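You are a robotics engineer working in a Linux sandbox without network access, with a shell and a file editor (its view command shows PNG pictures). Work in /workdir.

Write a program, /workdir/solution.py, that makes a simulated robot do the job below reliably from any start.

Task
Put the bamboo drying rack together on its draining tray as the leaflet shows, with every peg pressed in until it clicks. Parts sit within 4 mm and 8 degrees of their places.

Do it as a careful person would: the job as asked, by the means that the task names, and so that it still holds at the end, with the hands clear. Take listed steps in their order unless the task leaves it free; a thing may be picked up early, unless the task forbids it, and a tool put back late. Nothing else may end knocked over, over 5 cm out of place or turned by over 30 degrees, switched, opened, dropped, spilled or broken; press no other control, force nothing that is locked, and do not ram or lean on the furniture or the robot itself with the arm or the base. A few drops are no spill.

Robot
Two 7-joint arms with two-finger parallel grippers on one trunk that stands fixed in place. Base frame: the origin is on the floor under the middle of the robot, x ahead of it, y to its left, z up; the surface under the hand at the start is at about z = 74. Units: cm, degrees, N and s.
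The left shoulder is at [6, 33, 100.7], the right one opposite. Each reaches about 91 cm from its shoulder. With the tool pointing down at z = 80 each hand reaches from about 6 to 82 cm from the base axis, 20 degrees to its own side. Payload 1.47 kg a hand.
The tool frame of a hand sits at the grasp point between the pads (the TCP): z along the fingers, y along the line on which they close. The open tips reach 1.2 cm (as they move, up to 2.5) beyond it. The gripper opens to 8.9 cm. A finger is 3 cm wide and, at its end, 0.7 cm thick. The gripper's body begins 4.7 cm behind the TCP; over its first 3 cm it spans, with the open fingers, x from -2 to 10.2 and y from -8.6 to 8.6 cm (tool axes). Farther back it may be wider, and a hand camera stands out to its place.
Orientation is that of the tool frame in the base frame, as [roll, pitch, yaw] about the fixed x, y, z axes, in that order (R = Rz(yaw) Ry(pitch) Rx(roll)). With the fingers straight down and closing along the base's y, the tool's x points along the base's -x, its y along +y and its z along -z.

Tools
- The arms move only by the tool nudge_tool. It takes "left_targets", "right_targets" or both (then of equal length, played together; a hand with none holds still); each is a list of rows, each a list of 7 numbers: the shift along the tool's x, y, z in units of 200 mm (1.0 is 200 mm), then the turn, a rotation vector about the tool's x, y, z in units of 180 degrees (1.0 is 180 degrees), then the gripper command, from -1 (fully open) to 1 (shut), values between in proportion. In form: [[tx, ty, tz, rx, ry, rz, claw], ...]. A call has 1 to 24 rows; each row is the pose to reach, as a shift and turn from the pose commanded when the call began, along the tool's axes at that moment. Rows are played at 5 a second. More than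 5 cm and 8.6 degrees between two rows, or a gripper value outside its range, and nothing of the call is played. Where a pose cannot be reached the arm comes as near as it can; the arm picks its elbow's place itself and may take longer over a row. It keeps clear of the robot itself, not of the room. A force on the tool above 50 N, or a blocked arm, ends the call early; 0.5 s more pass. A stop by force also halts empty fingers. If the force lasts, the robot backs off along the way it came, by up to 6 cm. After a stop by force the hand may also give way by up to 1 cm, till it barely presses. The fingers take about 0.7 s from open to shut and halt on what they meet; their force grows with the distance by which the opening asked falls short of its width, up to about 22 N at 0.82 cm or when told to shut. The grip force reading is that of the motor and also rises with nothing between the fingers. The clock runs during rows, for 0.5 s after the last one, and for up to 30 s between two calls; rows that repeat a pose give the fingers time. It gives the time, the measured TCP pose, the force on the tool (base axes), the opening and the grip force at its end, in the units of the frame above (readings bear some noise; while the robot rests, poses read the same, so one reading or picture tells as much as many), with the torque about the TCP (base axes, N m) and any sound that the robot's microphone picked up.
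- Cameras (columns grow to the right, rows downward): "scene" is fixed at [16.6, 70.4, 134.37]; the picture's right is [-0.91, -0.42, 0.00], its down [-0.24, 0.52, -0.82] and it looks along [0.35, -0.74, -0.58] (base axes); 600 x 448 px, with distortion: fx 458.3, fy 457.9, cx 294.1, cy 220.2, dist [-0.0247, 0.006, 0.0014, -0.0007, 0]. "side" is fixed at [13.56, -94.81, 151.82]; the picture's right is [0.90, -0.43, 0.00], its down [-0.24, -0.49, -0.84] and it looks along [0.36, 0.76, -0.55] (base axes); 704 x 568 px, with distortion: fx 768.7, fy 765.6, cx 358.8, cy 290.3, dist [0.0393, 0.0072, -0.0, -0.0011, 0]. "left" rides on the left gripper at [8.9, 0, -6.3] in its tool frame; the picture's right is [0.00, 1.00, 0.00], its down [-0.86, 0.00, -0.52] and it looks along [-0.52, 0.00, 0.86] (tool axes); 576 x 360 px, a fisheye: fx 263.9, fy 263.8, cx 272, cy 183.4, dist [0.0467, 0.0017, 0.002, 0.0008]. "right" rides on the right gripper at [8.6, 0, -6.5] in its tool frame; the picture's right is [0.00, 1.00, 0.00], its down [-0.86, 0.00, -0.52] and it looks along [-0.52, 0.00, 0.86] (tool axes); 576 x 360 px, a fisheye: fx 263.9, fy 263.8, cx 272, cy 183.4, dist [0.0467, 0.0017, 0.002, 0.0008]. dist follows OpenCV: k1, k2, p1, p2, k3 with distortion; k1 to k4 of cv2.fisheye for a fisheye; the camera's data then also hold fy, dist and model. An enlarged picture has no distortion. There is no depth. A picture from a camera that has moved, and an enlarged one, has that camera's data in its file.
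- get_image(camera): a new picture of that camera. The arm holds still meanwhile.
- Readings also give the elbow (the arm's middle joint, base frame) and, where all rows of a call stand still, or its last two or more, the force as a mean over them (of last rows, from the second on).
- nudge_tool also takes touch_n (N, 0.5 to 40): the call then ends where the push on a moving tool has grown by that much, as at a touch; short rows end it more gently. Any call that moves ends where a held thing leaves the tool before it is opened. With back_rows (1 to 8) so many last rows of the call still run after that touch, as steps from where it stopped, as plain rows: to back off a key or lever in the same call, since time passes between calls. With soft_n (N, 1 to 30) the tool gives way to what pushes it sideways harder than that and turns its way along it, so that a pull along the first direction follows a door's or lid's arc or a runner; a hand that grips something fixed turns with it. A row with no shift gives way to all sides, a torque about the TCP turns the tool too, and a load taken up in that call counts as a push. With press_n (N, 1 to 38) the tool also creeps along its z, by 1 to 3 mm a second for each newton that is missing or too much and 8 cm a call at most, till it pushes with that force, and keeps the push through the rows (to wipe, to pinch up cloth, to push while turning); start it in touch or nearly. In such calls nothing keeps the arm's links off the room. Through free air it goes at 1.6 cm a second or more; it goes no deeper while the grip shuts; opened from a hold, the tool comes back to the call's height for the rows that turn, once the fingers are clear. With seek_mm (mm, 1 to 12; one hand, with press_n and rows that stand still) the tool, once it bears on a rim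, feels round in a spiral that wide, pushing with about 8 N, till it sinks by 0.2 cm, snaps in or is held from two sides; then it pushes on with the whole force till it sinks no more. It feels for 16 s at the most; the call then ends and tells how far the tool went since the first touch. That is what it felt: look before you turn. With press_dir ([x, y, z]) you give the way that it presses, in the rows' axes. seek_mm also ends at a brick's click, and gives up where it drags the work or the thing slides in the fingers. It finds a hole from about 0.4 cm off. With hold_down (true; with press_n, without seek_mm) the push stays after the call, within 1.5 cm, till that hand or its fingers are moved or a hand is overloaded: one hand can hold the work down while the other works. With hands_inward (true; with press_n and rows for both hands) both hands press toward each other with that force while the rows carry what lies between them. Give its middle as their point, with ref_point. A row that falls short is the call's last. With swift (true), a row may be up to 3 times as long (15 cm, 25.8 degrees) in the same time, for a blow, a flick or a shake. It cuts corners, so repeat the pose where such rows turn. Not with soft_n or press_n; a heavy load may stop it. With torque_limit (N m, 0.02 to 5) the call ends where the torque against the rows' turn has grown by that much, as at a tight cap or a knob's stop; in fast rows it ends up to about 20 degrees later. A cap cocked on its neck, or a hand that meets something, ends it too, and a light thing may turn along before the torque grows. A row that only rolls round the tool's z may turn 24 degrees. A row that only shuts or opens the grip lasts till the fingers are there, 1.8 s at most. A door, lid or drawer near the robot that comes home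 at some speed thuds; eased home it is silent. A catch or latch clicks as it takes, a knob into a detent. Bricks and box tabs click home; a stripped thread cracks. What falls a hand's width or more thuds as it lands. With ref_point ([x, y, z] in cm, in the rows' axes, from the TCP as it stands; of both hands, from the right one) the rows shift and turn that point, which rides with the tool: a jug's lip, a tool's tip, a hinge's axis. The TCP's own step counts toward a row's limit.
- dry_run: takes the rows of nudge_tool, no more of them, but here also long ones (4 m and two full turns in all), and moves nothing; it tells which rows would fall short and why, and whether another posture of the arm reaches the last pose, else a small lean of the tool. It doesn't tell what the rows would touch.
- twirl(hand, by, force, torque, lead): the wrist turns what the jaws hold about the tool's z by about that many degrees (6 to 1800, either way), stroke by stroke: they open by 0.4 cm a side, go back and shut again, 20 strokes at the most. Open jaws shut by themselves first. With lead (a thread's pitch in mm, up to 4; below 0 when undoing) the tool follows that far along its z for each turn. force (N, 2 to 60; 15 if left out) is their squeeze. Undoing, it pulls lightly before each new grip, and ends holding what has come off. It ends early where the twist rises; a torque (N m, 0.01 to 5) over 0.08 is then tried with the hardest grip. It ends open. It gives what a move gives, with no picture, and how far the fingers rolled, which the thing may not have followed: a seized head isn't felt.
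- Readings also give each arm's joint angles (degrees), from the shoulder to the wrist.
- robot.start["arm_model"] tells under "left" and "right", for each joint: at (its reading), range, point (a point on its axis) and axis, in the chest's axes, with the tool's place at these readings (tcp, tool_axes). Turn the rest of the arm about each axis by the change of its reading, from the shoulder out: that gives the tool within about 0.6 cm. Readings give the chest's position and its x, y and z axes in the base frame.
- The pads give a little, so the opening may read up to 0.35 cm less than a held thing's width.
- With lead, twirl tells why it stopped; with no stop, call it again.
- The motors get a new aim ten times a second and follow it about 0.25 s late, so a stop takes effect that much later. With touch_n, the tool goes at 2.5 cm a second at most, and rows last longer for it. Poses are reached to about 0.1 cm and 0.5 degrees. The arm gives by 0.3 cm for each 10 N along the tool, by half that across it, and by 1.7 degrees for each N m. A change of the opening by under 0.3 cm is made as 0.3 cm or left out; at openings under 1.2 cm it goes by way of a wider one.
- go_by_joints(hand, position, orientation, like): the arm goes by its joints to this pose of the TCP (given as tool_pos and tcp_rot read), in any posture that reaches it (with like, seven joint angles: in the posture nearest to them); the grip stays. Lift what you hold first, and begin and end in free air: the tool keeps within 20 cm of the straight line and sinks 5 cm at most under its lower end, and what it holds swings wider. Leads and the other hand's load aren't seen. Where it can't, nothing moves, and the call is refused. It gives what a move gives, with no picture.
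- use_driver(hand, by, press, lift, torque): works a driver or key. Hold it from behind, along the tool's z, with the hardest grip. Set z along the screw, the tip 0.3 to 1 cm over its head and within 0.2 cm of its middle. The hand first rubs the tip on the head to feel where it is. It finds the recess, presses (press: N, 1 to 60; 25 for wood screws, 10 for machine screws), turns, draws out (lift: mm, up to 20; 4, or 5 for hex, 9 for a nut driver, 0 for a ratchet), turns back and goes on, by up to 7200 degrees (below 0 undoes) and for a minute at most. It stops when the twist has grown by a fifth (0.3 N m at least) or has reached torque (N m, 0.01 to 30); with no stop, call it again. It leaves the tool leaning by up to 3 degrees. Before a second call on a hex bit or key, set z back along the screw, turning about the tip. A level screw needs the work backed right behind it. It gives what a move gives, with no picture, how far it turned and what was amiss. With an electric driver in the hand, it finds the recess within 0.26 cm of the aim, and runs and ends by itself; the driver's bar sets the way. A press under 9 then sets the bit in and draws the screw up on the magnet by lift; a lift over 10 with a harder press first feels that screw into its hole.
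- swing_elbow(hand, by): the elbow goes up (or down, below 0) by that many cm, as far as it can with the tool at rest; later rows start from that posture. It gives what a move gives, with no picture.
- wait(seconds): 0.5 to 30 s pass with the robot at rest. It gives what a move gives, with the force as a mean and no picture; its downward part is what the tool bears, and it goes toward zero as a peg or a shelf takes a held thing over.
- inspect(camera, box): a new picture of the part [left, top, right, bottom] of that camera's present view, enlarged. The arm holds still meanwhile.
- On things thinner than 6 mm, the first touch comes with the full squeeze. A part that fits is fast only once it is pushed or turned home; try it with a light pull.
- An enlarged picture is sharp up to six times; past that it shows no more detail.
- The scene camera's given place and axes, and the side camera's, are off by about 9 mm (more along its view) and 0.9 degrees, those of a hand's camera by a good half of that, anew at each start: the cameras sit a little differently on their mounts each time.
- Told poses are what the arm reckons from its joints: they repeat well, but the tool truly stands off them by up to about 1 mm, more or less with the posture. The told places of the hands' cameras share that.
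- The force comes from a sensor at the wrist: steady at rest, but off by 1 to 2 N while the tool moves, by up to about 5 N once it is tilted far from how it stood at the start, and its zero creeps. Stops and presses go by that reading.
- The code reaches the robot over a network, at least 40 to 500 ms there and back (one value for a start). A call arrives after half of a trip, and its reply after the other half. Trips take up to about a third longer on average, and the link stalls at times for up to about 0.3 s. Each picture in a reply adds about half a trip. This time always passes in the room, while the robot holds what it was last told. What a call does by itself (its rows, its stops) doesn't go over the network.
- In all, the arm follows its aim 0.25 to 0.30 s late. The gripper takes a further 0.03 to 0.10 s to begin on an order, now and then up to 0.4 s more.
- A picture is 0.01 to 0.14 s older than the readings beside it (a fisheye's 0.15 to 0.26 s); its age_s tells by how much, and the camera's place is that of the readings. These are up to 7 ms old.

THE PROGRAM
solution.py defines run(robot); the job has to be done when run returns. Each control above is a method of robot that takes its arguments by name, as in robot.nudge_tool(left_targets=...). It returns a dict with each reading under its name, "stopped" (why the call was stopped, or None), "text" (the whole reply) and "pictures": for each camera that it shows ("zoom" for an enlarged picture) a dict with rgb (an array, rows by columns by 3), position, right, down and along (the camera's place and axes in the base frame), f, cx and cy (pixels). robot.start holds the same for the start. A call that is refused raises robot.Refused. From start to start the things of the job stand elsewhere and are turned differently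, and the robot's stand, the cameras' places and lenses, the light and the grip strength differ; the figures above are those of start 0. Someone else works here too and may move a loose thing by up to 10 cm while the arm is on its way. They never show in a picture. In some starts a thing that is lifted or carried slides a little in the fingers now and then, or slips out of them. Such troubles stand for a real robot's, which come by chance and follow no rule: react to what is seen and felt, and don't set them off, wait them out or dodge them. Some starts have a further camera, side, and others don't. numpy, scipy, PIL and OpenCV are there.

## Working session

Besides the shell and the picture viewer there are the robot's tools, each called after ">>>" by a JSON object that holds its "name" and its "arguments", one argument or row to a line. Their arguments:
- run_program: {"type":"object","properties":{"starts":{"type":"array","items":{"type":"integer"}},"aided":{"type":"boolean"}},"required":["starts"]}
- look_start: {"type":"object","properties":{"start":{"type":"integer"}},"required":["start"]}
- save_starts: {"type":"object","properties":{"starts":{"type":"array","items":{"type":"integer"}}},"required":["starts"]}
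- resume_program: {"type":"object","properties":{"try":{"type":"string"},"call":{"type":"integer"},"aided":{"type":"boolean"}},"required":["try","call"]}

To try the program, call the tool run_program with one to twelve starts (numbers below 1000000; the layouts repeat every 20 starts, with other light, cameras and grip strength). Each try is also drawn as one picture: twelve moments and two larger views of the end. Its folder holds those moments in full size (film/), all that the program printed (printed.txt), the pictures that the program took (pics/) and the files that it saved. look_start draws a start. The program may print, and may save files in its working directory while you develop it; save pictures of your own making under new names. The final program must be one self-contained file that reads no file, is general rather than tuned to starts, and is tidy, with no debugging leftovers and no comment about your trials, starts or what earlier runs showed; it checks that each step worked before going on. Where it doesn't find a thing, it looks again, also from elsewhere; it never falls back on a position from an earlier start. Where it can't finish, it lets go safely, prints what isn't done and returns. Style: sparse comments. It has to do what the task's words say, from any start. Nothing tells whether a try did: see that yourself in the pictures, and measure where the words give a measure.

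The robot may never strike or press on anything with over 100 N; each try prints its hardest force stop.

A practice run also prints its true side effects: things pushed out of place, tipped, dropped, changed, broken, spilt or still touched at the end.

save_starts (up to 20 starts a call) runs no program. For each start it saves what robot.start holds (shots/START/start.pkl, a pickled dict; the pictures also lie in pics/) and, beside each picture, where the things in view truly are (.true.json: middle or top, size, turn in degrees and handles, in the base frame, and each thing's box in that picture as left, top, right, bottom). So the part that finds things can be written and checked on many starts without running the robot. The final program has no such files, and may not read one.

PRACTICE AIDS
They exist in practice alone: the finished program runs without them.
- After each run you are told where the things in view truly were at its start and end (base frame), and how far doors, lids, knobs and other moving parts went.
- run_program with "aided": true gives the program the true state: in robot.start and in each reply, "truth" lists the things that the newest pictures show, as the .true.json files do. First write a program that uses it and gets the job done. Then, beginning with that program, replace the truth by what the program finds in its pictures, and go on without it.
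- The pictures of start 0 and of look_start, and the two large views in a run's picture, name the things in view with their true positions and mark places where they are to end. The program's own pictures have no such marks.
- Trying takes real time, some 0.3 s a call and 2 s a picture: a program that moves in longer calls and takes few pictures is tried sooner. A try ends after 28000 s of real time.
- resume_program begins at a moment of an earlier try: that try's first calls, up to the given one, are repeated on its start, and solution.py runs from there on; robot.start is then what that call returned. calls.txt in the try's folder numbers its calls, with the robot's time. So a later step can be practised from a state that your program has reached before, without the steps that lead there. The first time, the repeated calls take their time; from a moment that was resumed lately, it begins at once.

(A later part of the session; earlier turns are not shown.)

```bash
cd /workdir; cat dev/e_plan.py
```

```text
# ---------------------------------------------------------------- planning

def distance_to(points, pose, boxes):
    """The least distance, up to 3 cm, from the points to the boxes; below 0 if one is inside."""
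    local = apply(inv(pose), points)
    local = local[((local > boxes[:, 0].min(0) - 3) & (local < boxes[:, 1].max(0) + 3)).all(1)]
    least = 3.0
    for lo, hi in boxes:
        d = np.maximum(lo - local, local - hi)
        d = d[d.max(1) < least]
        if len(d):
            least = min(least, (np.linalg.norm(np.maximum(d, 0), axis=1) + np.minimum(d.max(1), 0)).min())
    return least


def lowest(pose, boxes):
    return (boxes * pose[2, :3]).min(1).sum(1).min() + pose[2, 3]


def skins(things, but=None):
    """Points on the things; those of the leaflet stand a little before it."""
    return np.vstack([apply(t.pose, t.shape.skin + 1.5 * UP * (t.shape is LEAFLET)) for t in things if t is not but])


def overlap(a, b):
    points, least = (a.shape.core, 0.3) if a.shape.round else (np.vstack([a.shape.core, a.shape.skin]), -0.2)
    return distance_to(apply(a.pose, points), b.pose, b.shape.boxes) < least


def clearance(points, tool, opening):
    boxes = hand_boxes(opening)
    return min(distance_to(points, tool, boxes), lowest(tool, boxes) - TABLE + 0.2)


def backed_off(tool, by):
    return tool @ frame((0, 0, -by))


def face_turn(shape, face):
    """A thing's faces are counted in quarter turns from its top; this frame has z out of that face."""
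    return frame(rotvec=(0, 90 * face, 0) if shape.round else (90 * face, 0, 0))


class Grasp:
    """The tool's pose in a thing's frame, with the face that the hand comes from."""

    def __init__(self, tool, face, width, cost=0.0):
        self.tool, self.face, self.width, self.cost = tool, face, width, cost


LEANS = (0, 10, 20, 28, 35, -10)  # above 0 the camera's side goes up
PEG_GRIP = 3.2  # how far the fingertips reach down a peg or the cup


@functools.cache
def grasps_of(shape, face):
    turn = face_turn(shape, face)
    _, hy, hz = np.abs(turn[:3, :3].T @ shape.size) / 2
    grasps = []
    for lean in LEANS:
        slant = np.sin(np.radians(lean))
        if shape.round and face != 1:
            spots = [((-1.2 * slant, 0, hz - PEG_GRIP), 0, 0)]
        else:
            z = max(0.3 - hz, -1.0) + 1.55 * abs(slant)
            if shape.round:
                along = [2.1 if shape is PEG else 0]
            elif face % 2:
                along = [4.4, -4.4, 6.5, -6.5]
            else:
                along = [k * x for x in (0, 1.5, 3, 5, 7, 9) for k in {1, -1 if x else 1} if x < 4 or shape is RAIL]
            spots = [((x, 0, z), heading, (x / 4) ** 2) for x in along for heading in (0, 180)]
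        for tips, heading, cost in spots:
            tool = turn @ flat(*tips, heading) @ frame(rotvec=(0, lean, 0)) @ DOWN_TOOL
            cost += (lean / 22) ** 2 + (lean < 0) * (lean / 12) ** 2
            grasps.append(Grasp(backed_off(tool, tip_reach(2 * hy)), face, 2 * hy, cost))
    return sorted(grasps, key=lambda grasp: grasp.cost)


def spins(pose, step=12):
    return [(pose @ flat(0, 0, 0, yaw), 0) for yaw in range(0, 360, step)]


def rolled(poses, axis, step, count):
    """The poses, also rolled a little about an axis, at a cost."""
    return [(pose @ frame(rotvec=np.multiply(axis, k * step)), cost + (3 * k / count) ** 2)
            for pose, cost in poses for k in range(-count, count + 1)]


def pick_poses(thing, face):
    """Poses that the hand may take the thing to have: the closing fingers square it."""
    if not thing.shape.round:
        return rolled([(thing.pose, 0)], (1, 0, 0), *((2, 2) if thing.shape is SHELF else (4, 3)))
    if face == 1:
        return rolled([(facing(thing.pose, thing.place + 1e3 * UP), 0)], UP, 6, 3)
    return spins(thing.pose)


def place_poses(shape, goal):
    """Poses that are as good as the goal, or nearly."""
    if shape.round:
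        return spins(goal)
    return rolled(spins(goal, shape.period), (1, 0, 0), 2.5 if shape is RAIL else 1.5, 2)


def strain(arm, tools):
    """How awkward these poses are for the arm; infinite where it can't take them."""
    spare, twist = np.array([arm.reach(tool) for tool in tools]).T
    spare, twist = spare.min(), np.abs(twist).max()
    if spare < 0.3 or twist > 164:
        return np.inf
    x, y, _ = tools[0][:3, 3]
    across = -arm.sign * y - 0.5 * (x - 35)
    excess = [(5 - spare) / 1.8, (1.2 - spare) * 5, (twist - 70) / 60, (twist - 152) / 3, across / 5]
    return np.sum(np.maximum(excess, 0) ** 2)


class Hold:
    """A hand on a thing that has this pose, and how far the fingers may open there."""

    def __init__(self, arm, grasp, pose, opening, cost):
        self.arm, self.grasp, self.pose, self.opening, self.cost = arm, grasp, pose, opening, cost

    @property
    def tool(self):
        return self.pose @ self.grasp.tool


def best_hold(arm, grasp, poses, points, limit=60):
    """The cheapest hold, below the limit, on a thing at one of these poses."""
    ranked = []
    for pose, cost in poses:
        tool = pose @ grasp.tool
        ranked.append((cost + strain(arm, [tool, raised(tool, 6), backed_off(tool, 7)]), len(ranked), pose))
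    best = None
    for cost, _, pose in sorted(ranked):
        if cost >= limit:
            break
        tool = pose @ grasp.tool
        for spread, penalty in ((1.5, 0), (0.8, 0.7)):
            opening = grasp.width + spread
            # A rolled hand stays higher, so that its lower finger clears the table.
            rise = max(0, TABLE + 0.25 - lowest(tool, finger_boxes(opening)))
            room = min(clearance(points, backed_off(raised(tool, rise), back), opening) for back in (0, 3))
            total = cost + penalty + 4 * rise + 8 * max(0, 0.45 - room)
            if room > 0.08 and rise < 0.6 and total < limit:
                best, limit = Hold(arm, grasp, raised(pose, rise), opening, total), total
            if room > 0.4:
                break
    return best


def plan_pick(arms, thing, goals, things, limit):
    """The best hold to take the thing by: one that serves at a goal too, or else one to hand it over from."""
    points, best = skins(things, thing), None
    for face in range(3 if thing.shape.round else 4):
        poses = pick_poses(thing, face)
        tilt = min(angle_between((pose @ face_turn(thing.shape, face))[:3, 2], UP) for pose, cost in poses if not cost)
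        if tilt > 60:
            continue
        for grasp, arm in itertools.product(grasps_of(thing.shape, face), arms):
            cost = grasp.cost + (tilt / 25) ** 2 + 5 * min(face, 4 - face) + thing.failures[arm]
            pick = best_hold(arm, grasp, poses, points, limit - cost) if cost < limit else None
            if pick is None:
                continue
            pick.cost += cost
            if face == 0:
                place = best_hold(arm, grasp, goals, points, limit - pick.cost)
                pick.cost += place.cost if place else np.inf
            if pick.cost < limit:
                best, limit = pick, pick.cost
    return best


def plan_poke(arms, point, points):
    """The best tool pose that has the tips of the shut fingers at the point, with its arm."""
    holds = []
    for arm, lean in itertools.product(arms, LEANS[:4]):
        tool = backed_off(frame(rotvec=(0, lean, 0)) @ DOWN_TOOL, tip_reach(0))
        poses = [(pose, (lean / 12) ** 2) for pose, _ in spins(frame(point))]
        holds.append(best_hold(arm, Grasp(tool, 0, 0), poses, points))
    if not any(holds):
        raise Trouble("no hand reaches there")
    return min(filter(None, holds), key=lambda hold: hold.cost)


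def plan_handover(giver, taker, face, goals, things, spot):
    """Where the giver is to hold its load over the spot, and the other hand's hold on that face of it."""
    thing, best, limit = giver.load, None, 80
    points, hand = skins(things, thing), Hand(giver.width)
    for grasp in grasps_of(thing.shape, face):
        if grasp.cost >= limit:
            break
        place = face or best_hold(taker, grasp, goals, points)
        base = grasp.cost + (0 if face else place.cost if place else 30)
        opening = grasp.width + 2
        for offset, _ in spins(thing.offset, 90 if thing.shape.round else 360):
            giving = inv(offset)
            room = min(distance_to(apply(giving, hand.skin), backed_off(grasp.tool, back), hand_boxes(opening))
                       for back in (0, 3))
            for yaw in (0, 25, -25, 50, -50) if room > 0.1 else ():
                # The hands form a V, each leaning to its own side.
                a, b = giving[:3, 2], grasp.tool[:3, 2]
                turn = Rotation.align_vectors([-UP, (0, -giver.sign, 0)], unit([a + b, a - b]))[0]
                pose = flat(*spot, TABLE + 5, yaw) @ frame(rotvec=turn.as_rotvec(degrees=True))
                cost = base + 3 * max(0, 1.2 - room) + (yaw / 40) ** 2 + sum(
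                    strain(arm, [pose @ tool, backed_off(pose @ tool, 8)]) for arm, tool in ((giver, giving), (taker, grasp.tool)))
                if cost >= limit:
                    continue
                while min(distance_to(points, pose, thing.shape.boxes), clearance(points, pose @ giving, OPEN),
                          clearance(points, pose @ grasp.tool, OPEN)) < 1.5:
                    pose, cost = raised(pose, 1), cost + 0.1
                if cost < limit:
                    best, limit = (pose @ giving, Hold(taker, grasp, pose, opening, cost)), cost
    return best


# ---------------------------------------------------------------- the scene

KIT = {RAIL: 2, SLAT: 4, SHELF: 1, PEG: 8, CUP: 1}
PEG_FOOT = TABLE + 0.9  # where the pegs stand in their block
NONE = (0, 1)  # no span to try along an axis
SLACK = (0.01, 0.01, 0.15, 0.06, 0.06, 0.01)  # how far a camera may stand off its reckoned pose
NEAR = 32  # how far from the camera things are followed
NARROW, WIDE = (5, 3, 2, 1.5), (12, 8, 5, 3, 2, 1.5)  # how many pixels away edges are sought, round by round
GRIPPED = (0.08, 0.1, 0.01, 0.2, 0.3, 0.5)
# How a part may have slid in the fingers: the spans to try and the freedom of the fit.
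BAR_SLIDE = [(1.5, 0.15), NONE, (1.5, 0.1), NONE, (20, 2), NONE], (0.3, 0.1, 0.3, 0.2, 3, 0.5)
CUP_SLIDE = [NONE, NONE, (1.5, 0.1), NONE, NONE, NONE], (0.08, 0.08, 0.3, 0.2, 0.2, 0.2)


class Slot:
    """A place in the rack, in the tray's frame, with how deep the part goes in and the slots that it rests on."""

    def __init__(self, name, shape, pose, depth, bearers=()):
        self.name, self.shape, self.pose, self.depth, self.bearers = name, shape, pose, depth, bearers
        self.thing = None
        self.tries = 0


def leaflet_slots():
    """The slots in the order of the leaflet."""
    rails = [Slot(f"{name} rail", RAIL, flat(0, y, FLOOR + 1.6), 1.15) for name, y in (("far", RAIL_Y), ("near", -RAIL_Y))]
    slats = [Slot(f"slat {i + 1}", SLAT, flat(x, 0, FLOOR + 2.8, 90), 1.4, rails) for i, x in enumerate(NOTCH_X)]
    shelf = Slot("cup shelf", SHELF, flat(SHELF_X, 0, FLOOR + 2.6, 90), 1.4, rails)
    pegs = [Slot(f"{name} peg of {slat.name}", PEG, flat(x, y, FLOOR + 3.8 - TENON + PEG.size[2] / 2), TENON, [slat])
            for slat, x in zip(slats, NOTCH_X) for name, y in (("far", HOLE_X), ("near", -HOLE_X))]
    cup = Slot("cup", CUP, flat(SHELF_X, 0, FLOOR + CUP.size[2] / 2), 3.4, [shelf])
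    return rails + slats + [shelf] + pegs + [cup]


def levelled(pose, like):
    """The pose's place and heading on the table, with the height and tilt of the other pose."""
    out = frame(rotvec=UP * rotvec_of(pose @ inv(like))) @ like
    out[:3, 3] = *pose[:2, 3], like[2, 3]
    return out


def laid_flat(shape, pose):
    """The pose brought exactly to rest on the table, if it nearly is."""
    pose = facing(pose, pose[:3, 3] + 1e3 * UP) if shape.round else pose
    k = np.abs(pose[2, :3]).argmax()
    turn = swing(pose[:3, k] * np.sign(pose[2, k]), UP)
    z = TABLE + shape.size[k] / 2
    if np.linalg.norm(turn) > 5 or abs(pose[2, 3] - z) > 0.3:
        return pose
    out = frame(rotvec=turn) @ pose
    out[:3, 3] = *pose[:2, 3], z
    return out


def turnabouts(thing):
    """The other ways in which a part could lie and have much the same outline."""
    shape = thing.shape
    if shape.round:
        return [thing.pose @ face_turn(shape, 2)] * bool(abs(thing.pose[2, 2]) < 0.95)
    poses = [thing.pose @ flat(0, 0, 0, yaw) @ face_turn(shape, face)
             for yaw in range(0, shape.period, 180) for face in range(4)]
    return [raised(pose, lowest(thing.pose, shape.boxes) - lowest(pose, shape.boxes)) for pose in poses[1:]]


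def best_of(trials):
    return max(trials, key=lambda trial: trial[0], default=(0, None))


class Scene:
    """What is known about the things on the table."""

    def __init__(self):
        self.tray = None
        self.obstacles = {}
        self.parts = []
        self.homes = []  # shapes and poses of the parts as they were first found
        self.leads = {}  # by shape: where a part went missing
        self.slots = leaflet_slots()

    def note(self, *args):
        pass

    @property
    def things(self):
        return [self.tray, *self.obstacles.values(), *self.parts]

    @property
    def seated(self):
        return [slot.thing for slot in self.slots if slot.thing]

    @property
    def loose(self):
        return [thing for thing in self.parts if thing.offset is None and thing not in self.seated]

    def next_slot(self):
        """The first empty slot that has its bearers, with nothing built over it, and is not given up."""
        covered = [bearer for slot in self.slots if slot.thing for bearer in slot.bearers]
        ready = (slot for slot in self.slots if not slot.thing and slot not in covered and slot.tries < 7)
        return next((slot for slot in ready if all(bearer.thing for bearer in slot.bearers)), None)

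    def lacking(self, shape):
        return KIT[shape] - sum(thing.shape is shape for thing in self.parts)

    def lose(self, thing):
        self.note('lose', thing.shape.name, thing.place)
        self.parts.remove(thing)
        self.leads[thing.shape] = thing.place

    def trial(self, views, thing, pose, sigma, axes=np.eye(3), reaches=NARROW):
        """Fits the thing from this pose on: the pictures' support for it, and the pose."""
        trial, others = Thing(thing.shape, pose), [t for t in self.things if t is not thing]
        fit(views, [trial], others, sigma, axes, reaches)
        share, count = support(views, trial, others)
        return share * min(1, count / 25), trial.pose

    def slid(self, views, thing, spans, axes=np.eye(3), origin=None):
        trial = Thing(thing.shape, thing.pose)
        slide_in(views, trial, [t for t in self.things if t is not thing], spans, axes, origin)
        return trial.pose

    # -------- finding

    def right_way_up(self, views, thing, share):
        """Turns the thing about if the pictures bear that out better."""
        best, pose = best_of(self.trial(views, thing, pose, RESTING) for pose in turnabouts(thing))
        self.note('turnabout', thing.shape.name, share, best)
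        if best > share + 0.03:
            thing.pose = laid_flat(thing.shape, pose)

    def plausible(self, thing):
        """Whether the thing rests on something, before the leaflet, and takes no other part's room."""
        leaflet, boxes = self.obstacles[LEAFLET], thing.shape.boxes
        foot = lowest(thing.pose, boxes)
        rests = foot < PEG_FOOT + 0.3 or distance_to(skins(self.things, leaflet), thing.pose, boxes) < 0.8
        across, _, before = apply(inv(leaflet.pose), thing.place)
        hidden_away = foot < TABLE - 0.7 or (before < 0 and abs(across) < LEAFLET.size[0] / 2)
        return rests and not hidden_away and not any(overlap(thing, other) for other in self.parts)

    def adopt(self, views, shape, poses, sigma, least):
        """Adds the best of these poses that the pictures bear out, as long as such parts are lacking."""
        trials = [Thing(shape, pose) for pose in poses]
        while self.lacking(shape):
            shares = {}
            for trial in trials:
                share, pose = self.trial(views, trial, trial.pose, sigma)
                trial.pose = levelled(pose, trial.pose) if sigma is RESTING else laid_flat(shape, pose)
                if share > least and self.plausible(trial):
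                    shares[trial] = share
            if not shares:
                return
            best = max(shares, key=shares.get)
            self.right_way_up(views, best, shares[best])
            self.parts.append(best)
            trials.remove(best)
            self.note('found', shape.name, best.pose, shares[best])

    def find_upright(self, views, shape, area):
        poses = search_upright(views, shape, area, PEG_FOOT if shape is PEG else TABLE, 2 * self.lacking(shape) + 4,
                               self.things)
        self.adopt(views, shape, poses, RESTING, 0.6 if shape.round else 0.78)

    def find_fallen(self, views, shape, area):
        in_place = [self.goal(slot) for slot in self.slots if slot.shape is shape and not slot.thing]
        poses = search_fallen(views, shape, area, 8, self.things)
        if not shape.round:  # a bar may lean on something at any roll
            spans = [(0.6, 0.3), (1.2, 0.3), (1.2, 0.3), (45, 7.5), NONE, NONE]
            poses += [self.slid(views, Thing(shape, pose), spans, pose[:3, :3]) for pose in poses]
        self.adopt(views, shape, in_place + poses, LOOSE, 0.68)

    def find_tray(self, views, area):
        """Looks for the tray, with whatever sits in it; tells whether it was found."""
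        for pose in search_upright(views, TRAY, area, TABLE, 3):
            tray = Thing(TRAY, flat(*pose[:3, 3], yaw_of(pose) % 180 - 180))
            rack = [tray] + [Thing(slot.shape, tray.pose @ slot.pose) for slot in self.slots if slot.thing]
            fit(views, rack, sigma=(1, 1, 1, 2, 2, 5), reaches=(8, 6, 4, 3, 2))
            share, count = support(views, tray, rack)
            self.note('tray', tray.pose, share, count)
            if share > 0.75 and count > 80:
                self.tray = Thing(TRAY, flat(*tray.place[:2], TABLE, yaw_of(tray.pose)))
                self.anchor()
                return True
        return False

    def find_leaflet(self, views):
        x, y, _ = self.tray.place
        leaflet = Thing(LEAFLET, flat(x + 21, y + 3, TABLE + 0.55, -90) @ frame(rotvec=(60, 0, 0)))
        slide_in(views, leaflet, [], [(9, 0.6), (18, 2), NONE, NONE, NONE, (16, 2)], margin=0.7)
        fit(views, [leaflet], reaches=(8, 6, 4, 3, 2))
        self.obstacles[LEAFLET] = leaflet

    def locate_block(self):
        """The block lies under the pegs, in two rows of four."""
        spots = np.array([t.place[:2] for t in self.loose if t.shape is PEG and t.pose[2, 2] > 0.95])
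        if len(spots) == KIT[PEG]:
            x, y = np.linalg.svd(spots - spots.mean(0))[2][0]
            self.obstacles[BLOCK] = Thing(BLOCK, flat(*spots.mean(0), TABLE, np.degrees(np.arctan2(y, x))))

    # -------- following

    def anchor(self):
        self.tray.pose = flat(*self.tray.place[:2], TABLE, yaw_of(self.tray.pose))
        for slot in self.slots:
            if slot.thing:
                slot.thing.pose = self.tray.pose @ slot.pose

    def track_rack(self, views):
        """Fits the tray and all that sits in it as one; tells whether it is still there."""
        self.anchor()
        rack, before = [self.tray, *self.seated], self.tray.pose
        if sum(support(views, thing, self.things)[1] for thing in rack) < 80:
            return TRAY not in self.leads
        errors = [(view.slack, SLACK, [view]) for view in views]
        for x, y in ((0, 0), (1, 1), (1, -1), (-1, 1), (-1, -1)):
            self.tray.pose = shifted(before, (0.3 * x, 0.3 * y, 0))
            self.anchor()
            fit(views, rack, self.things, (0.2, 0.2, 0.01, 0.02, 0.02, 0.3), reaches=(8, 5, 3, 2, 1.5), errors=errors)
            shares, counts = np.array([support(views, thing, self.things) for thing in rack]).T
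            self.note('observe', Thing(TRAY, before), self.tray, shares @ counts / max(counts.sum(), 1), int(counts.sum()), views[-1].slack[2, 3].round(2))
            found = shares @ counts > 0.57 * counts.sum()
            # A glance from the side tells that the rack is there, but not well where.
            if found and min(np.linalg.norm((view.tool - before)[:2, 3]) for view in views) < 15:
                return True
            for view in views:
                view.slack[:] = np.eye(4)
            if found:
                break
        self.tray.pose = before
        self.anchor()
        return found

    def track(self, views, thing):
        """Fits a loose part; gives the pictures' support for it, or None if they don't show enough of it."""
        if support(views, thing, self.things)[1] < 25:
            return None
        sigma = (0.3, 0.3, 0.03, 0.05, 0.05, 1.5)
        share, pose = self.trial(views, thing, thing.pose, sigma)
        if share < 0.75:
            spans = [(1.2, 0.15), (1.2, 0.15), NONE, NONE, NONE, (4, 1)]
            other, second = self.trial(views, thing, self.slid(views, thing, spans), sigma)
            if other > share + 0.1:
                share, pose = other, second
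        self.note('observe', thing, Thing(thing.shape, pose), share, support(views, thing, self.things)[1])
        if share < (0.35 if thing.shape.round else 0.55):
            self.lose(thing)
        else:
            thing.pose = levelled(pose, thing.pose)
        return share

    def track_load(self, view, arm):
        """Finds how the part lies in the fingers; gives the picture's support for that."""
        thing = arm.load
        reaches = NARROW if thing.shape.round else WIDE
        share, pose = self.trial([view], thing, thing.pose, GRIPPED, arm.pose[:3, :3], reaches)
        self.note('held', thing, Thing(thing.shape, pose), share, arm.pose[:3, :3])
        if share < 0.9 and thing.shape is not PEG:  # a peg is seen too nearly end on
            spans, sigma = CUP_SLIDE if thing.shape is CUP else BAR_SLIDE
            axes = thing.pose[:3, :3]
            starts = thing.pose, self.slid([view], thing, spans, axes, apply(arm.pose, UP))
            other, second = best_of(self.trial([view], thing, start, sigma, axes, reaches) for start in starts)
            self.note('held', thing, Thing(thing.shape, second), other, axes, 'loose')
            if other > max(0.6, share + 0.15):
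                share, pose = other, second
        thing.pose, thing.offset = pose, inv(arm.pose) @ pose
        return share

    def held_amiss(self, view, bar):
        """Whether the picture shows the bar elsewhere in the fingers than where they were aimed."""
        axes = bar.pose[:3, :3]
        share, pose = self.trial([view], bar, self.slid([view], bar, [(10, 0.2)] + [NONE] * 5, axes), GRIPPED, axes)
        self.note('amiss', bar.share, share, gap(pose, bar.pose)[0])
        return bar.share < 0.5 or (share > bar.share + 0.15 and gap(pose, bar.pose)[0] > 1.5)

    def goal(self, slot, view=None):
        """Where the slot's part is to go; a hole is taken from its bearer as this view shows it."""
        pose = self.tray.pose @ slot.pose
        if view and slot.shape.round:
            bearer = slot.bearers[0].thing
            share, seen = self.trial([view], bearer, bearer.pose, (0.1, 0.1, 0.01, 0.02, 0.02, 0.4))
            self.note('observe', bearer, Thing(bearer.shape, seen), share, 0)
            if share > 0.6:
                pose = seen @ inv(bearer.pose) @ pose
        return flat(*pose[:2, 3], TABLE + slot.pose[2, 3], yaw_of(pose))

    def seat(self, slot, thing):
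        slot.thing = thing
        self.anchor()

    def verify(self, views, slot, thing):
        """Puts the part down as seated in the slot if the pictures show that; else it stays loose."""
        place = thing.pose = self.tray.pose @ slot.pose
        axes, sigma = place[:3, :3], (0.2, 0.2, 0.3, 0.3, 1, 0.5)
        share, pose = self.trial(views, thing, place, sigma, axes)
        if share < 0.85:
            spans = [(0.6, 0.2), (0.6, 0.2), (1.4, 0.2), NONE, NONE if thing.shape.round else (7, 1), NONE]
            other, second = self.trial(views, thing, self.slid(views, thing, spans, axes), sigma, axes)
            if other > share + 0.08:
                share, pose = other, second
        bearings = np.array([(-1, 0, 0), (1, 0, 0)]) * 0.35 * thing.shape.size
        off = apply(pose, bearings) - apply(place, bearings)
        self.note('verify', slot.name, share, off.ravel())
        if share < (0.35 if thing.shape.round else 0.55):
            self.lose(thing)
        elif off[:, 2].max() > 0.25 or np.abs(off[:, :2]).max() > 0.4:
            thing.pose = pose
        else:
            self.seat(slot, thing)
```

```bash
cd /workdir; cat dev/f_job.py
```

```text
# ---------------------------------------------------------------- the job

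# Where to feel for a hole, in the tool's axes; along the pads a peg's place is less certain than across them.
HOPS = sorted((np.array([i + j % 2 / 2, 0.87 * j]) * 0.18 for i in range(-5, 6) for j in range(-3, 4)),
              key=lambda hop: np.hypot((hop[0] - 0.07) / 1.6, hop[1]))[:43]


def around(place, reach):
    return [(c - reach, c + reach) for c in place[:2]]


class Job:
    def __init__(self, robot):
        self.robot = robot
        self.arms = [Arm(robot, "left"), Arm(robot, "right")]
        self.scene = Scene()
        self.busy = None

    def use(self, arm):
        if self.busy not in (None, arm):
            self.busy.park()
        self.busy = arm

    def other(self, arm):
        return self.arms[arm is self.arms[0]]

    def check_load(self, arm):
        if arm.load and arm.width < 0.6:
            self.scene.lose(arm.load)
            arm.load = None
            raise Trouble("the part slipped out")

    def travel(self, arm, goal):
        """Goes to the goal, only as high as is needed to clear everything on the way."""
        load = arm.load
        points = skins(self.scene.things, load)
        boxes = hand_boxes(arm.width if load else arm.opening)
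        level = max(goal[2, 3], arm.aim[2, 3] if load else TABLE + 15)
        for z in np.arange(level, level + 20, 1.5):
            goals = [at_height(arm.aim, max(z, arm.aim[2, 3])), at_height(goal, z), goal]
            steps = [step for step in arm.route(goals[:2], 2.0) if step[2, 3] > z - 0.01]
            if all(distance_to(points, step, boxes) > 1.2
                   and not (load and distance_to(points, step @ load.offset, load.shape.boxes) < 1.2) for step in steps):
                break
        goals = [g for g, before in zip(goals, [arm.aim] + goals) if max(gap(g, before)) > 0.01] or [goal]
        arrived = arm.move(*goals, stride=2.5 if load else 4.0)
        self.check_load(arm)
        if not arrived:
            raise Trouble("the arm did not get there")

    # -------- looking

    def look_from(self, arm, eye, target, heading):
        self.use(arm)
        arm.move(arm.looking(eye, target, heading))
        return arm.look()

    def first_sight(self, arm):
        """A view that shows the tray, before it is known how this hand's camera sits on its mount."""
        for x, y, heading in ((46, 14, 25), (54, 4, 60), (50, -4, 25), (52, 22, 90)):
            arm.camera.gains = None
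            view = self.look_from(arm, (x, y * arm.sign, TABLE + 35), (x + 10, (y - 4) * arm.sign, TABLE),
                                  heading * arm.sign)
            if self.scene.find_tray([view], ((40, 86), (-24, 24))):
                return view
        raise Trouble("the tray is not to be seen")

    def calibrate(self, arm):
        """Looks at the tray from all sides and learns from it how the camera sits on the hand."""
        views = [self.first_sight(arm)]
        tray = self.scene.tray
        for eye, target, heading in (((-4, 3, 34), (-4, 15, 0), 95), ((2, 10, 32), (-2, 10, 0), 165),
                                     ((-6, 29, 32), (-4, 11, 0), 255)):
            fit_mount(views, tray)
            eye, target = tray.place + np.array([eye, target]) * (1, arm.sign, 1)
            views.append(self.look_from(arm, eye, target, heading * arm.sign))
        fit_mount(views, tray)
        return views

    def survey(self):
        scene = self.scene
        for arm in self.arms:
            arm.park()
        right, left = (self.calibrate(arm) for arm in self.arms[::-1])
        scene.find_leaflet(left + right)
        x, y, _ = scene.tray.place
        sides = [(left, ((x - 30, x + 26), (y - 20, y + 42))), (right, ((x - 30, x + 26), (y - 42, y + 20)))]
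        for shape in (PEG, CUP, SHELF, RAIL, SLAT):
            for views, area in sides[::-1] if shape.round else sides:
                if scene.lacking(shape):
                    scene.find_upright(views, shape, area)
            if scene.lacking(shape):
                scene.leads[shape] = scene.tray.place
        scene.homes = [Thing(thing.shape, thing.pose) for thing in scene.parts]
        scene.locate_block()

    def observe(self, arm, earlier=()):
        """Takes a picture and brings the things near the hand up to date."""
        scene, view = self.scene, arm.look()
        self.check_load(arm)
        views = [*earlier, view]
        if np.linalg.norm(scene.tray.place - view.eye) < NEAR:
            if scene.track_rack(views):
                scene.leads.pop(TRAY, None)
            else:
                scene.leads[TRAY] = scene.tray.place
        for thing in scene.loose:
            thing.share = scene.track(views, thing) if np.linalg.norm(thing.place - view.eye) < NEAR else None
        if arm.load:
            arm.load.share = scene.track_load(view, arm)
        return view

    def views_of(self, target):
        """Views of the target from several sides, all by one hand."""
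        target = np.array([*target[:2], TABLE])
        arm = min(self.arms, key=lambda a: np.linalg.norm(a.shoulder - target) - 6 * (a is self.busy))
        points, views = skins(self.scene.things), []
        back = unit((arm.shoulder - target) * (1, 1, 0))
        for heading in np.degrees(np.arctan2(back[1], back[0])) + np.array([0, 110, -110, 55, -55]):
            side = flat(0, 0, 0, heading)[:3, 0]
            tools = [arm.looking(target + 25 * UP - 7 * side + pull * back, target + 7 * side, heading)
                     for pull in range(0, 25, 5)]
            tools = [tool for tool in tools if strain(arm, [tool]) < 5 and clearance(points, tool, OPEN) > 2.5]
            if tools and len(views) < 4:
                self.use(arm)
                arm.opening = OPEN
                with contextlib.suppress(Trouble):
                    self.travel(arm, tools[0])
                views.append(self.observe(arm, views))
        return views

    def seek(self, shape, target):
        """Looks for what is lacking of this shape near the target; tells whether all of it was found."""
        scene, area, views = self.scene, around(target, 17), self.views_of(target)
        if len(views) < 2:
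            return False
        if shape is TRAY:
            return scene.track_rack(views) or scene.find_tray(views, area)
        scene.find_upright(views, shape, area)
        if scene.lacking(shape):
            scene.find_fallen(views, shape, area)
        return not scene.lacking(shape)

    def recover(self):
        """Looks for the things that are not where they were: there first, then all over the table."""
        scene = self.scene
        for _ in range(len(KIT) + 1):
            if not scene.leads:
                break
            shape = TRAY if TRAY in scene.leads else next(iter(scene.leads))
            elsewhere = [scene.tray.place + (x, y, 0) for x in (-12, 10) for y in (-26, 0, 26)]
            lead = scene.leads[shape]
            targets = [lead] + sorted(elsewhere, key=lambda place: np.linalg.norm(place - lead))
            if not any(self.seek(shape, target) for target in targets) and shape is TRAY:
                raise Trouble("the tray is not to be seen")
            scene.leads.pop(shape, None)
        scene.locate_block()

    # -------- taking and leaving

    def miss(self, thing, why):
        if thing.offset is None:
            self.scene.lose(thing)
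        raise Trouble(why)

    def take(self, thing, hold):
        """Closes the hand on the part, after a near look at it."""
        scene, arm, before = self.scene, hold.arm, thing.pose
        arm.opening = OPEN
        self.travel(arm, backed_off(hold.tool, 8))
        view = self.observe(arm)
        if thing.offset is not None:
            share, thing.pose = scene.trial([view], thing, before, (0.3, 0.3, 0.3, 1, 1, 1), reaches=WIDE)
            scene.note('observe', Thing(thing.shape, before), thing, share, 0)
        elif thing.shape is PEG and thing.share and thing in scene.parts:
            scene.right_way_up([view], thing, thing.share)
        distance, angle = gap(thing.pose, before)
        if thing not in scene.parts or distance > 1 or angle > 8:
            raise Trouble("the part is not where it was")
        tool = thing.pose @ inv(before) @ hold.tool
        arm.opening = hold.opening
        # Beside a lying peg the fingertips feel their way down to what it lies on.
        deeper = 0.8 * (thing.shape is PEG and hold.grasp.face == 1 and thing.offset is None)
        if arm.feel(backed_off(tool, 4), raised(tool, -deeper), force=6, stride=0.5):
            if gap(arm.pose, tool)[0] > max(0.3, deeper + 0.1):
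                self.miss(thing, "the fingers met something")
            if deeper:
                thing.pose = raised(thing.pose, arm.pose[2, 3] - tool[2, 3] + 0.3)
                arm.move(raised(arm.aim, 0.15))
        arm.grip(0)
        if abs(arm.width - hold.grasp.width) > 0.4:
            arm.grip(hold.opening)
            self.miss(thing, "the fingers did not close on the part")
        # The pads centre the part and square it; along them it stays where it was.
        offset = inv(hold.grasp.tool)
        offset[[0, 2], 3] = apply(inv(arm.pose), thing.place)[[0, 2]]
        return offset

    def pick(self, thing, hold):
        arm = hold.arm
        self.use(arm)
        thing.failures[arm] += 3
        thing.offset, arm.load = self.take(thing, hold), thing
        thing.origin = thing.pose
        view = self.observe(arm)
        if not thing.shape.round and self.scene.held_amiss(view, thing):
            self.release(arm, hold.opening)
            self.miss(thing, "the part is not in the fingers as it should be")
        thing.failures[arm] -= 3
        if thing.shape is PEG and hold.grasp.face == 0:  # straight out of its hole, or it would pivot between the pads
            arm.move(shifted(arm.aim, 1.5 * thing.pose[:3, 2]), stride=0.3)
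            self.check_load(arm)

    def release(self, arm, opening, back=8):
        thing, arm.load = arm.load, None
        arm.grip(opening)
        arm.move(backed_off(arm.aim, 4), stride=2)
        arm.opening = OPEN
        arm.move(backed_off(arm.aim, back - 4), stride=1.5)
        thing.offset = None

    def hand_over(self, giver, face, goals):
        """Passes the part to the other hand, which takes it from that face."""
        scene, taker, thing = self.scene, self.other(giver), giver.load
        x, y, _ = scene.tray.place
        plan = plan_handover(giver, taker, face, goals, scene.things, (x - 16, y / 2))
        if plan is None:
            raise Trouble("the part can't be handed over")
        tool, hold = plan
        variant = inv(tool @ thing.offset) @ hold.pose
        self.travel(giver, tool)
        self.observe(giver)
        thing.pose = hold.pose = thing.pose @ variant
        scene.obstacles[Hand] = Thing(Hand(giver.width), giver.pose)
        try:
            offset = self.take(thing, hold)
        except Trouble:
            taker.grip(hold.opening)
            taker.move(backed_off(taker.aim, 8))
            taker.park()
            raise
        finally:
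            del scene.obstacles[Hand]
        self.release(giver, giver.width + 2)
        giver.park()
        thing.offset, taker.load, self.busy = offset, thing, taker
        self.observe(taker)
        return taker

    def turn_up(self, arm, face, goals):
        """Passes a part that is held from that face from hand to hand; gives the arm that holds it from the top."""
        thing = arm.load
        if face == 0:
            return arm
        if face == 2:
            return self.hand_over(self.hand_over(arm, 1, goals), 0, goals)
        arm = self.hand_over(arm, 0, goals)
        if thing.shape is CUP:  # which end is the open one shows only when it stands upright
            self.travel(arm, raised(swung(thing.pose, UP, thing.place), 3) @ inv(thing.offset))
            self.observe(arm)
            if thing.share < 0.5:
                thing.offset = thing.offset @ face_turn(CUP, 2)
                return self.turn_up(arm, 2, goals)
        return arm

    def hold_at(self, arm, poses):
        """The best way for the loaded hand to bring its part to one of these poses."""
        grasp = Grasp(inv(arm.load.offset), 0, arm.width + 0.1)
        return best_hold(arm, grasp, poses, skins(self.scene.things, arm.load))

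    def set_down(self, arm):
        """Puts the part where one like it lay, or else lowers it where it is."""
        scene, thing = self.scene, arm.load
        spots = [Thing(thing.shape, thing.origin)] + [home for home in scene.homes if home.shape is thing.shape]
        free = [spot.pose for spot in spots if not any(overlap(spot, t) for t in scene.things if t is not thing)]
        hold = self.hold_at(arm, [variant for pose in free for variant in place_poses(thing.shape, pose)])
        tool = raised(arm.aim, TABLE - lowest(thing.pose, thing.shape.boxes))
        if hold:
            self.travel(arm, raised(hold.tool, 2.5))
            tool = hold.tool
        arm.feel(raised(tool, -0.3), force=4, stride=0.3)
        self.check_load(arm)
        self.release(arm, hold.opening if hold else arm.width + 1)
        thing.pose = laid_flat(thing.shape, thing.pose)
        self.observe(arm)

    # -------- seating

    def seat_bar(self, arm, tool, depth):
        """Lowers a bar into its place, rubbing it to and fro where it lands on an edge."""
        axis, last, part = 0, np.inf, tool @ arm.load.offset
        for span, leeway in ((0.4, 0.12), (0.4, 0.12), (0.45, 0.27), (0.6, 0.27), (0.6, 0.27), (None, 0.27)):
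            touched = arm.feel(raised(tool, -0.5), force=5, stride=0.15)
            self.check_load(arm)
            short = arm.pose[2, 3] - tool[2, 3]
            self.scene.note('short', short, touched)
            if short < leeway or short > depth + 0.5 or span is None:
                return short < leeway
            axis, last = int(short > 0.6) if short < last - 0.15 else 1 - axis, short
            sweep = span * np.sin(np.linspace(0, 2 * np.pi, 21))
            arm.play([shifted(tool, step * part[:3, axis] + (short - 0.3) * UP) for step in sweep], touch_n=15)

    def seat_cup(self, arm, tool, depth):
        for last in (False, True):
            arm.feel(at_height(arm.aim, tool[2, 3] - 0.6), force=4, stride=0.4)
            self.check_load(arm)
            self.scene.note('short', arm.pose[2, 3] - tool[2, 3])
            inside = arm.pose[2, 3] - tool[2, 3] < depth - 1.2
            if inside or last:
                return inside
            arm.feel_round()

    def press(self, arm, spot, limit):
        """Presses down till a peg clicks or stands firm against this force; tells whether it bore the push."""
        top, bears = arm.pose[2, 3], True
        for _ in range(16):
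            # Under load the arm sags sideways, which would cant the peg; a held peg shows where its hole is.
            aside = spot[:2, 3] - arm.pose[:2, 3]
            if arm.load:
                aside += np.clip(arm.push[:2] / 12 - aside, -0.3, 0.3)
            before, down = arm.pose[2, 3], 0.45 if np.linalg.norm(aside) < 0.25 else 0.15
            arm.play([shifted(arm.aim, [*aside, -down])] * 2)
            self.check_load(arm)
            sunk = top - arm.pose[2, 3]
            bears = sunk < 0.45 or arm.push[2] > 2.5
            firm = arm.push[2] > limit and before - arm.pose[2, 3] < 0.2 * down
            if arm.clicked or firm or not bears or sunk > TENON + 0.3:
                break
        self.scene.note('pressed', arm.clicked, top - arm.pose[2, 3], arm.push, arm.pose[:2, 3] - spot[:2, 3])
        arm.move(arm.pose)
        return bears

    def press_in(self, arm, spot, tool):
        """Presses on a peg that seems to have found its hole; tells whether it went in."""
        level = arm.pose[2, 3]
        for over, limit in ((spot, 11), (tool, 15), (tool, 15)):
            bears = self.press(arm, over, limit)
            sunk = level - arm.pose[2, 3]
            if arm.clicked or not bears or not 0.14 < sunk < TENON:
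                break
        self.scene.note('ended', (arm.pose[:3, 3] - tool[:3, 3]) @ flat(0, 0, 0, yaw_of(tool))[:3, :2], arm.push, yaw_of(tool))
        if sunk > TENON and not arm.clicked:
            raise Trouble("the peg gives way in the fingers")
        return arm.clicked or (bears and sunk > 0.2)

    def seat_peg(self, arm, tool, depth):
        """Touches down here and there till the peg finds its hole, and presses it in; tells whether it is in."""
        arm.clicked, arm.idle_force = False, arm.force
        axes, rim = flat(0, 0, 0, yaw_of(tool))[:3, :2], tool[2, 3] + depth
        spots, levels, passed, misses = [shifted(tool, axes @ hop) for hop in HOPS], [], None, 0
        while spots:  # dragged over the wood or pressed on it, the peg would pivot between the pads
            spot = spots.pop(0)
            if levels:
                rim = max(levels[-3:])
                clear = max(rim, tool[2, 3] + depth) + 0.45
                arm.move(at_height(arm.aim, clear), at_height(spot, clear), stride=0.5)
            touched = arm.feel(raised(spot, -0.5), force=3.5, stride=0.25)
            self.check_load(arm)
            level = arm.pose[2, 3]
            self.scene.note('short', level - tool[2, 3], (spot[:3, 3] - tool[:3, 3]) @ axes, (arm.pose[:3, 3] - tool[:3, 3]) @ axes)
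            if passed is not None and 0.13 < level - levels[-1] < 0.6:  # so the last touch was in the hole
                spots.insert(0, passed)
            levels.append(level)
            passed = spot
            if touched and 0.085 < rim - level < 0.6:
                if self.press_in(arm, spot, tool):
                    return True
                passed, misses = None, misses + 1
                if misses == 4:
                    raise Trouble("the peg stands askew in the fingers")
        return False

    def press_top(self, arm, peg, slot):
        """Presses a peg that stands in its hole home with the shut fingertips."""
        top = apply(peg.pose, UP * PEG.size[2] / 2)
        hold = plan_poke([arm] if arm else self.arms, top, skins(self.scene.things, peg))
        arm, upright = hold.arm, shifted(hold.tool, self.scene.goal(slot)[:3, 3] - top)
        self.use(arm)
        arm.grip(0)
        self.travel(arm, raised(hold.tool, 3))
        arm.clicked, arm.idle_force = False, arm.force
        if arm.feel(raised(hold.tool, -1), force=3.5, stride=0.25):
            self.press(arm, upright, 30)
        arm.move(raised(arm.aim, 2.5))
        arm.opening = OPEN
        arm.move(backed_off(arm.aim, 3), stride=1)
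        if not arm.clicked:
            self.miss(peg, "the peg did not click")

    def place(self, arm, slot):
        scene, thing = self.scene, arm.load
        hover = slot.depth + (7 if thing.shape is RAIL else 2)
        seat = {PEG: self.seat_peg, CUP: self.seat_cup}.get(thing.shape, self.seat_bar)
        for _ in range(4):
            goal = scene.goal(slot)
            hold = self.hold_at(arm, place_poses(thing.shape, goal))
            if hold is None:
                raise Trouble("this hand can't bring the part to its place")
            self.travel(arm, raised(hold.tool, hover))
            view = self.observe(arm)
            if TRAY in scene.leads:
                raise Trouble("the tray is not where it was")
            tool = scene.goal(slot, view) @ inv(goal) @ hold.pose @ inv(thing.offset)
            distance, angle = gap(tool, hold.tool)
            if distance > 1 or angle > 4:
                continue
            arm.move(raised(tool, slot.depth + 0.8), stride=2)
            if seat(arm, tool, slot.depth):
                break
            arm.move(at_height(arm.pose, tool[2, 3] + slot.depth + 1.5), stride=1)
        else:
            raise Trouble("the part does not go in")
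        self.release(arm, hold.opening, 12 if thing.shape is RAIL else 8)
        if thing.shape is PEG:
            if not arm.clicked:
                thing.pose = raised(goal, 0.4)
                self.press_top(arm, thing, slot)
            return scene.seat(slot, thing)
        view = arm.look()
        scene.track_rack([view])
        scene.verify([view], slot, thing)
        if not slot.thing:
            raise Trouble("the part does not sit right")

    def draw_nearer(self, shelf):
        """Hooks the shut fingers into the hole of a shelf that lies too far out, and draws it toward the robot."""
        hold = plan_poke(self.arms, shelf.place, skins(self.scene.things, shelf))
        arm, before = hold.arm, shelf.place
        self.use(arm)
        arm.opening = OPEN
        self.travel(arm, backed_off(hold.tool, 8))
        self.observe(arm)
        if not shelf.share or shelf not in self.scene.parts:
            raise Trouble("the shelf is not where it was")
        tool = shifted(hold.tool, shelf.place - before)
        pull = unit((arm.shoulder - shelf.place) * (1, 1, 0))
        arm.grip(0)
        if arm.feel(backed_off(tool, 3), tool, force=6, stride=0.5):
            raise Trouble("the fingers met something")
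        arm.feel(shifted(tool, 6 * pull), force=8, stride=0.5)
        shelf.pose = shifted(shelf.pose, arm.pose[:3, 3] - tool[:3, 3] - 0.5 * pull)
        shelf.pose[2, 3] = before[2]
        arm.move(backed_off(shifted(arm.aim, -0.3 * pull), 4), stride=1)
        arm.opening = OPEN
        arm.move(backed_off(arm.aim, 4), stride=1.5)
        self.observe(arm)

    def choose(self, slot, goals):
        """The part that is best taken for the slot, and the hold on it; one that lies in the slot comes first."""
        scene, best = self.scene, None
        parts = [thing for thing in scene.loose if thing.shape is slot.shape]
        blocking = [thing for thing in parts if overlap(thing, Thing(slot.shape, goals[0][0]))]
        for thing in sorted(blocking or parts, key=lambda thing: -thing.pose[2, 2]):
            hold = plan_pick(self.arms, thing, goals, scene.things, best[1].cost if best else 60)
            best = (thing, hold) if hold else best
        if best is None:
            scene.leads[slot.shape] = scene.tray.place
            slot.tries += 2
            for thing in blocking or parts:
                scene.lose(thing)
            raise Trouble("no part for it can be reached")
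        return best

    def fill(self, slot):
        self.recover()
        goal = self.scene.goal(slot)
        goals = place_poses(slot.shape, goal)
        for thing in self.scene.loose if slot.shape is PEG else ():
            if thing.shape is PEG and gap(thing.pose, goal)[0] < 1.2 and thing.pose[2, 2] > 0.96:
                self.press_top(None, thing, slot)
                return self.scene.seat(slot, thing)
        for thing in self.scene.loose if slot.shape is SHELF else ():
            far = min(np.linalg.norm((arm.shoulder - thing.place)[:2]) for arm in self.arms) > 70
            if thing.shape is SHELF and far and not plan_pick(self.arms, thing, goals, self.scene.things, 8):
                self.draw_nearer(thing)
                self.recover()
        thing, hold = self.choose(slot, goals)
        self.pick(thing, hold)
        self.place(self.turn_up(hold.arm, hold.grasp.face, goals), slot)

    def withdraw(self):
        """After a step that failed: the hand is emptied and drawn back."""
        arm = self.busy
        if arm is None:
            return
        for _ in range(2):
            with contextlib.suppress(Trouble):
                if arm.load:
                    self.set_down(arm)
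        if arm.load:
            self.release(arm, arm.width + 1)
        height = arm.aim[2, 3] - TABLE
        if height < 14:
            arm.move(backed_off(arm.aim, min(6, 14 - height)), stride=2)

    def check_rack(self):
        """Looks the rack over; a part that does not sit in its place counts as loose or lost again."""
        views = self.views_of(self.scene.tray.place)
        for slot in self.scene.slots:
            thing, slot.thing = slot.thing, None
            if thing:
                self.scene.verify(views, slot, thing)

    def assemble(self):
        while slot := self.scene.next_slot():
            slot.tries += 1
            try:
                self.fill(slot)
            except Trouble:
                self.withdraw()
            if not self.scene.next_slot():
                self.check_rack()


def run(robot):
    job = Job(robot)
    try:
        job.survey()
        job.assemble()
    except (Trouble, robot.Refused) as trouble:
        print("Stopped:", trouble)
    finally:
        with contextlib.suppress(Trouble):
            job.withdraw()
            job.use(None)
    undone = [slot.name for slot in job.scene.slots if not slot.thing]
    print("Not done: " + ", ".join(undone) if undone else "The rack is assembled.")
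```

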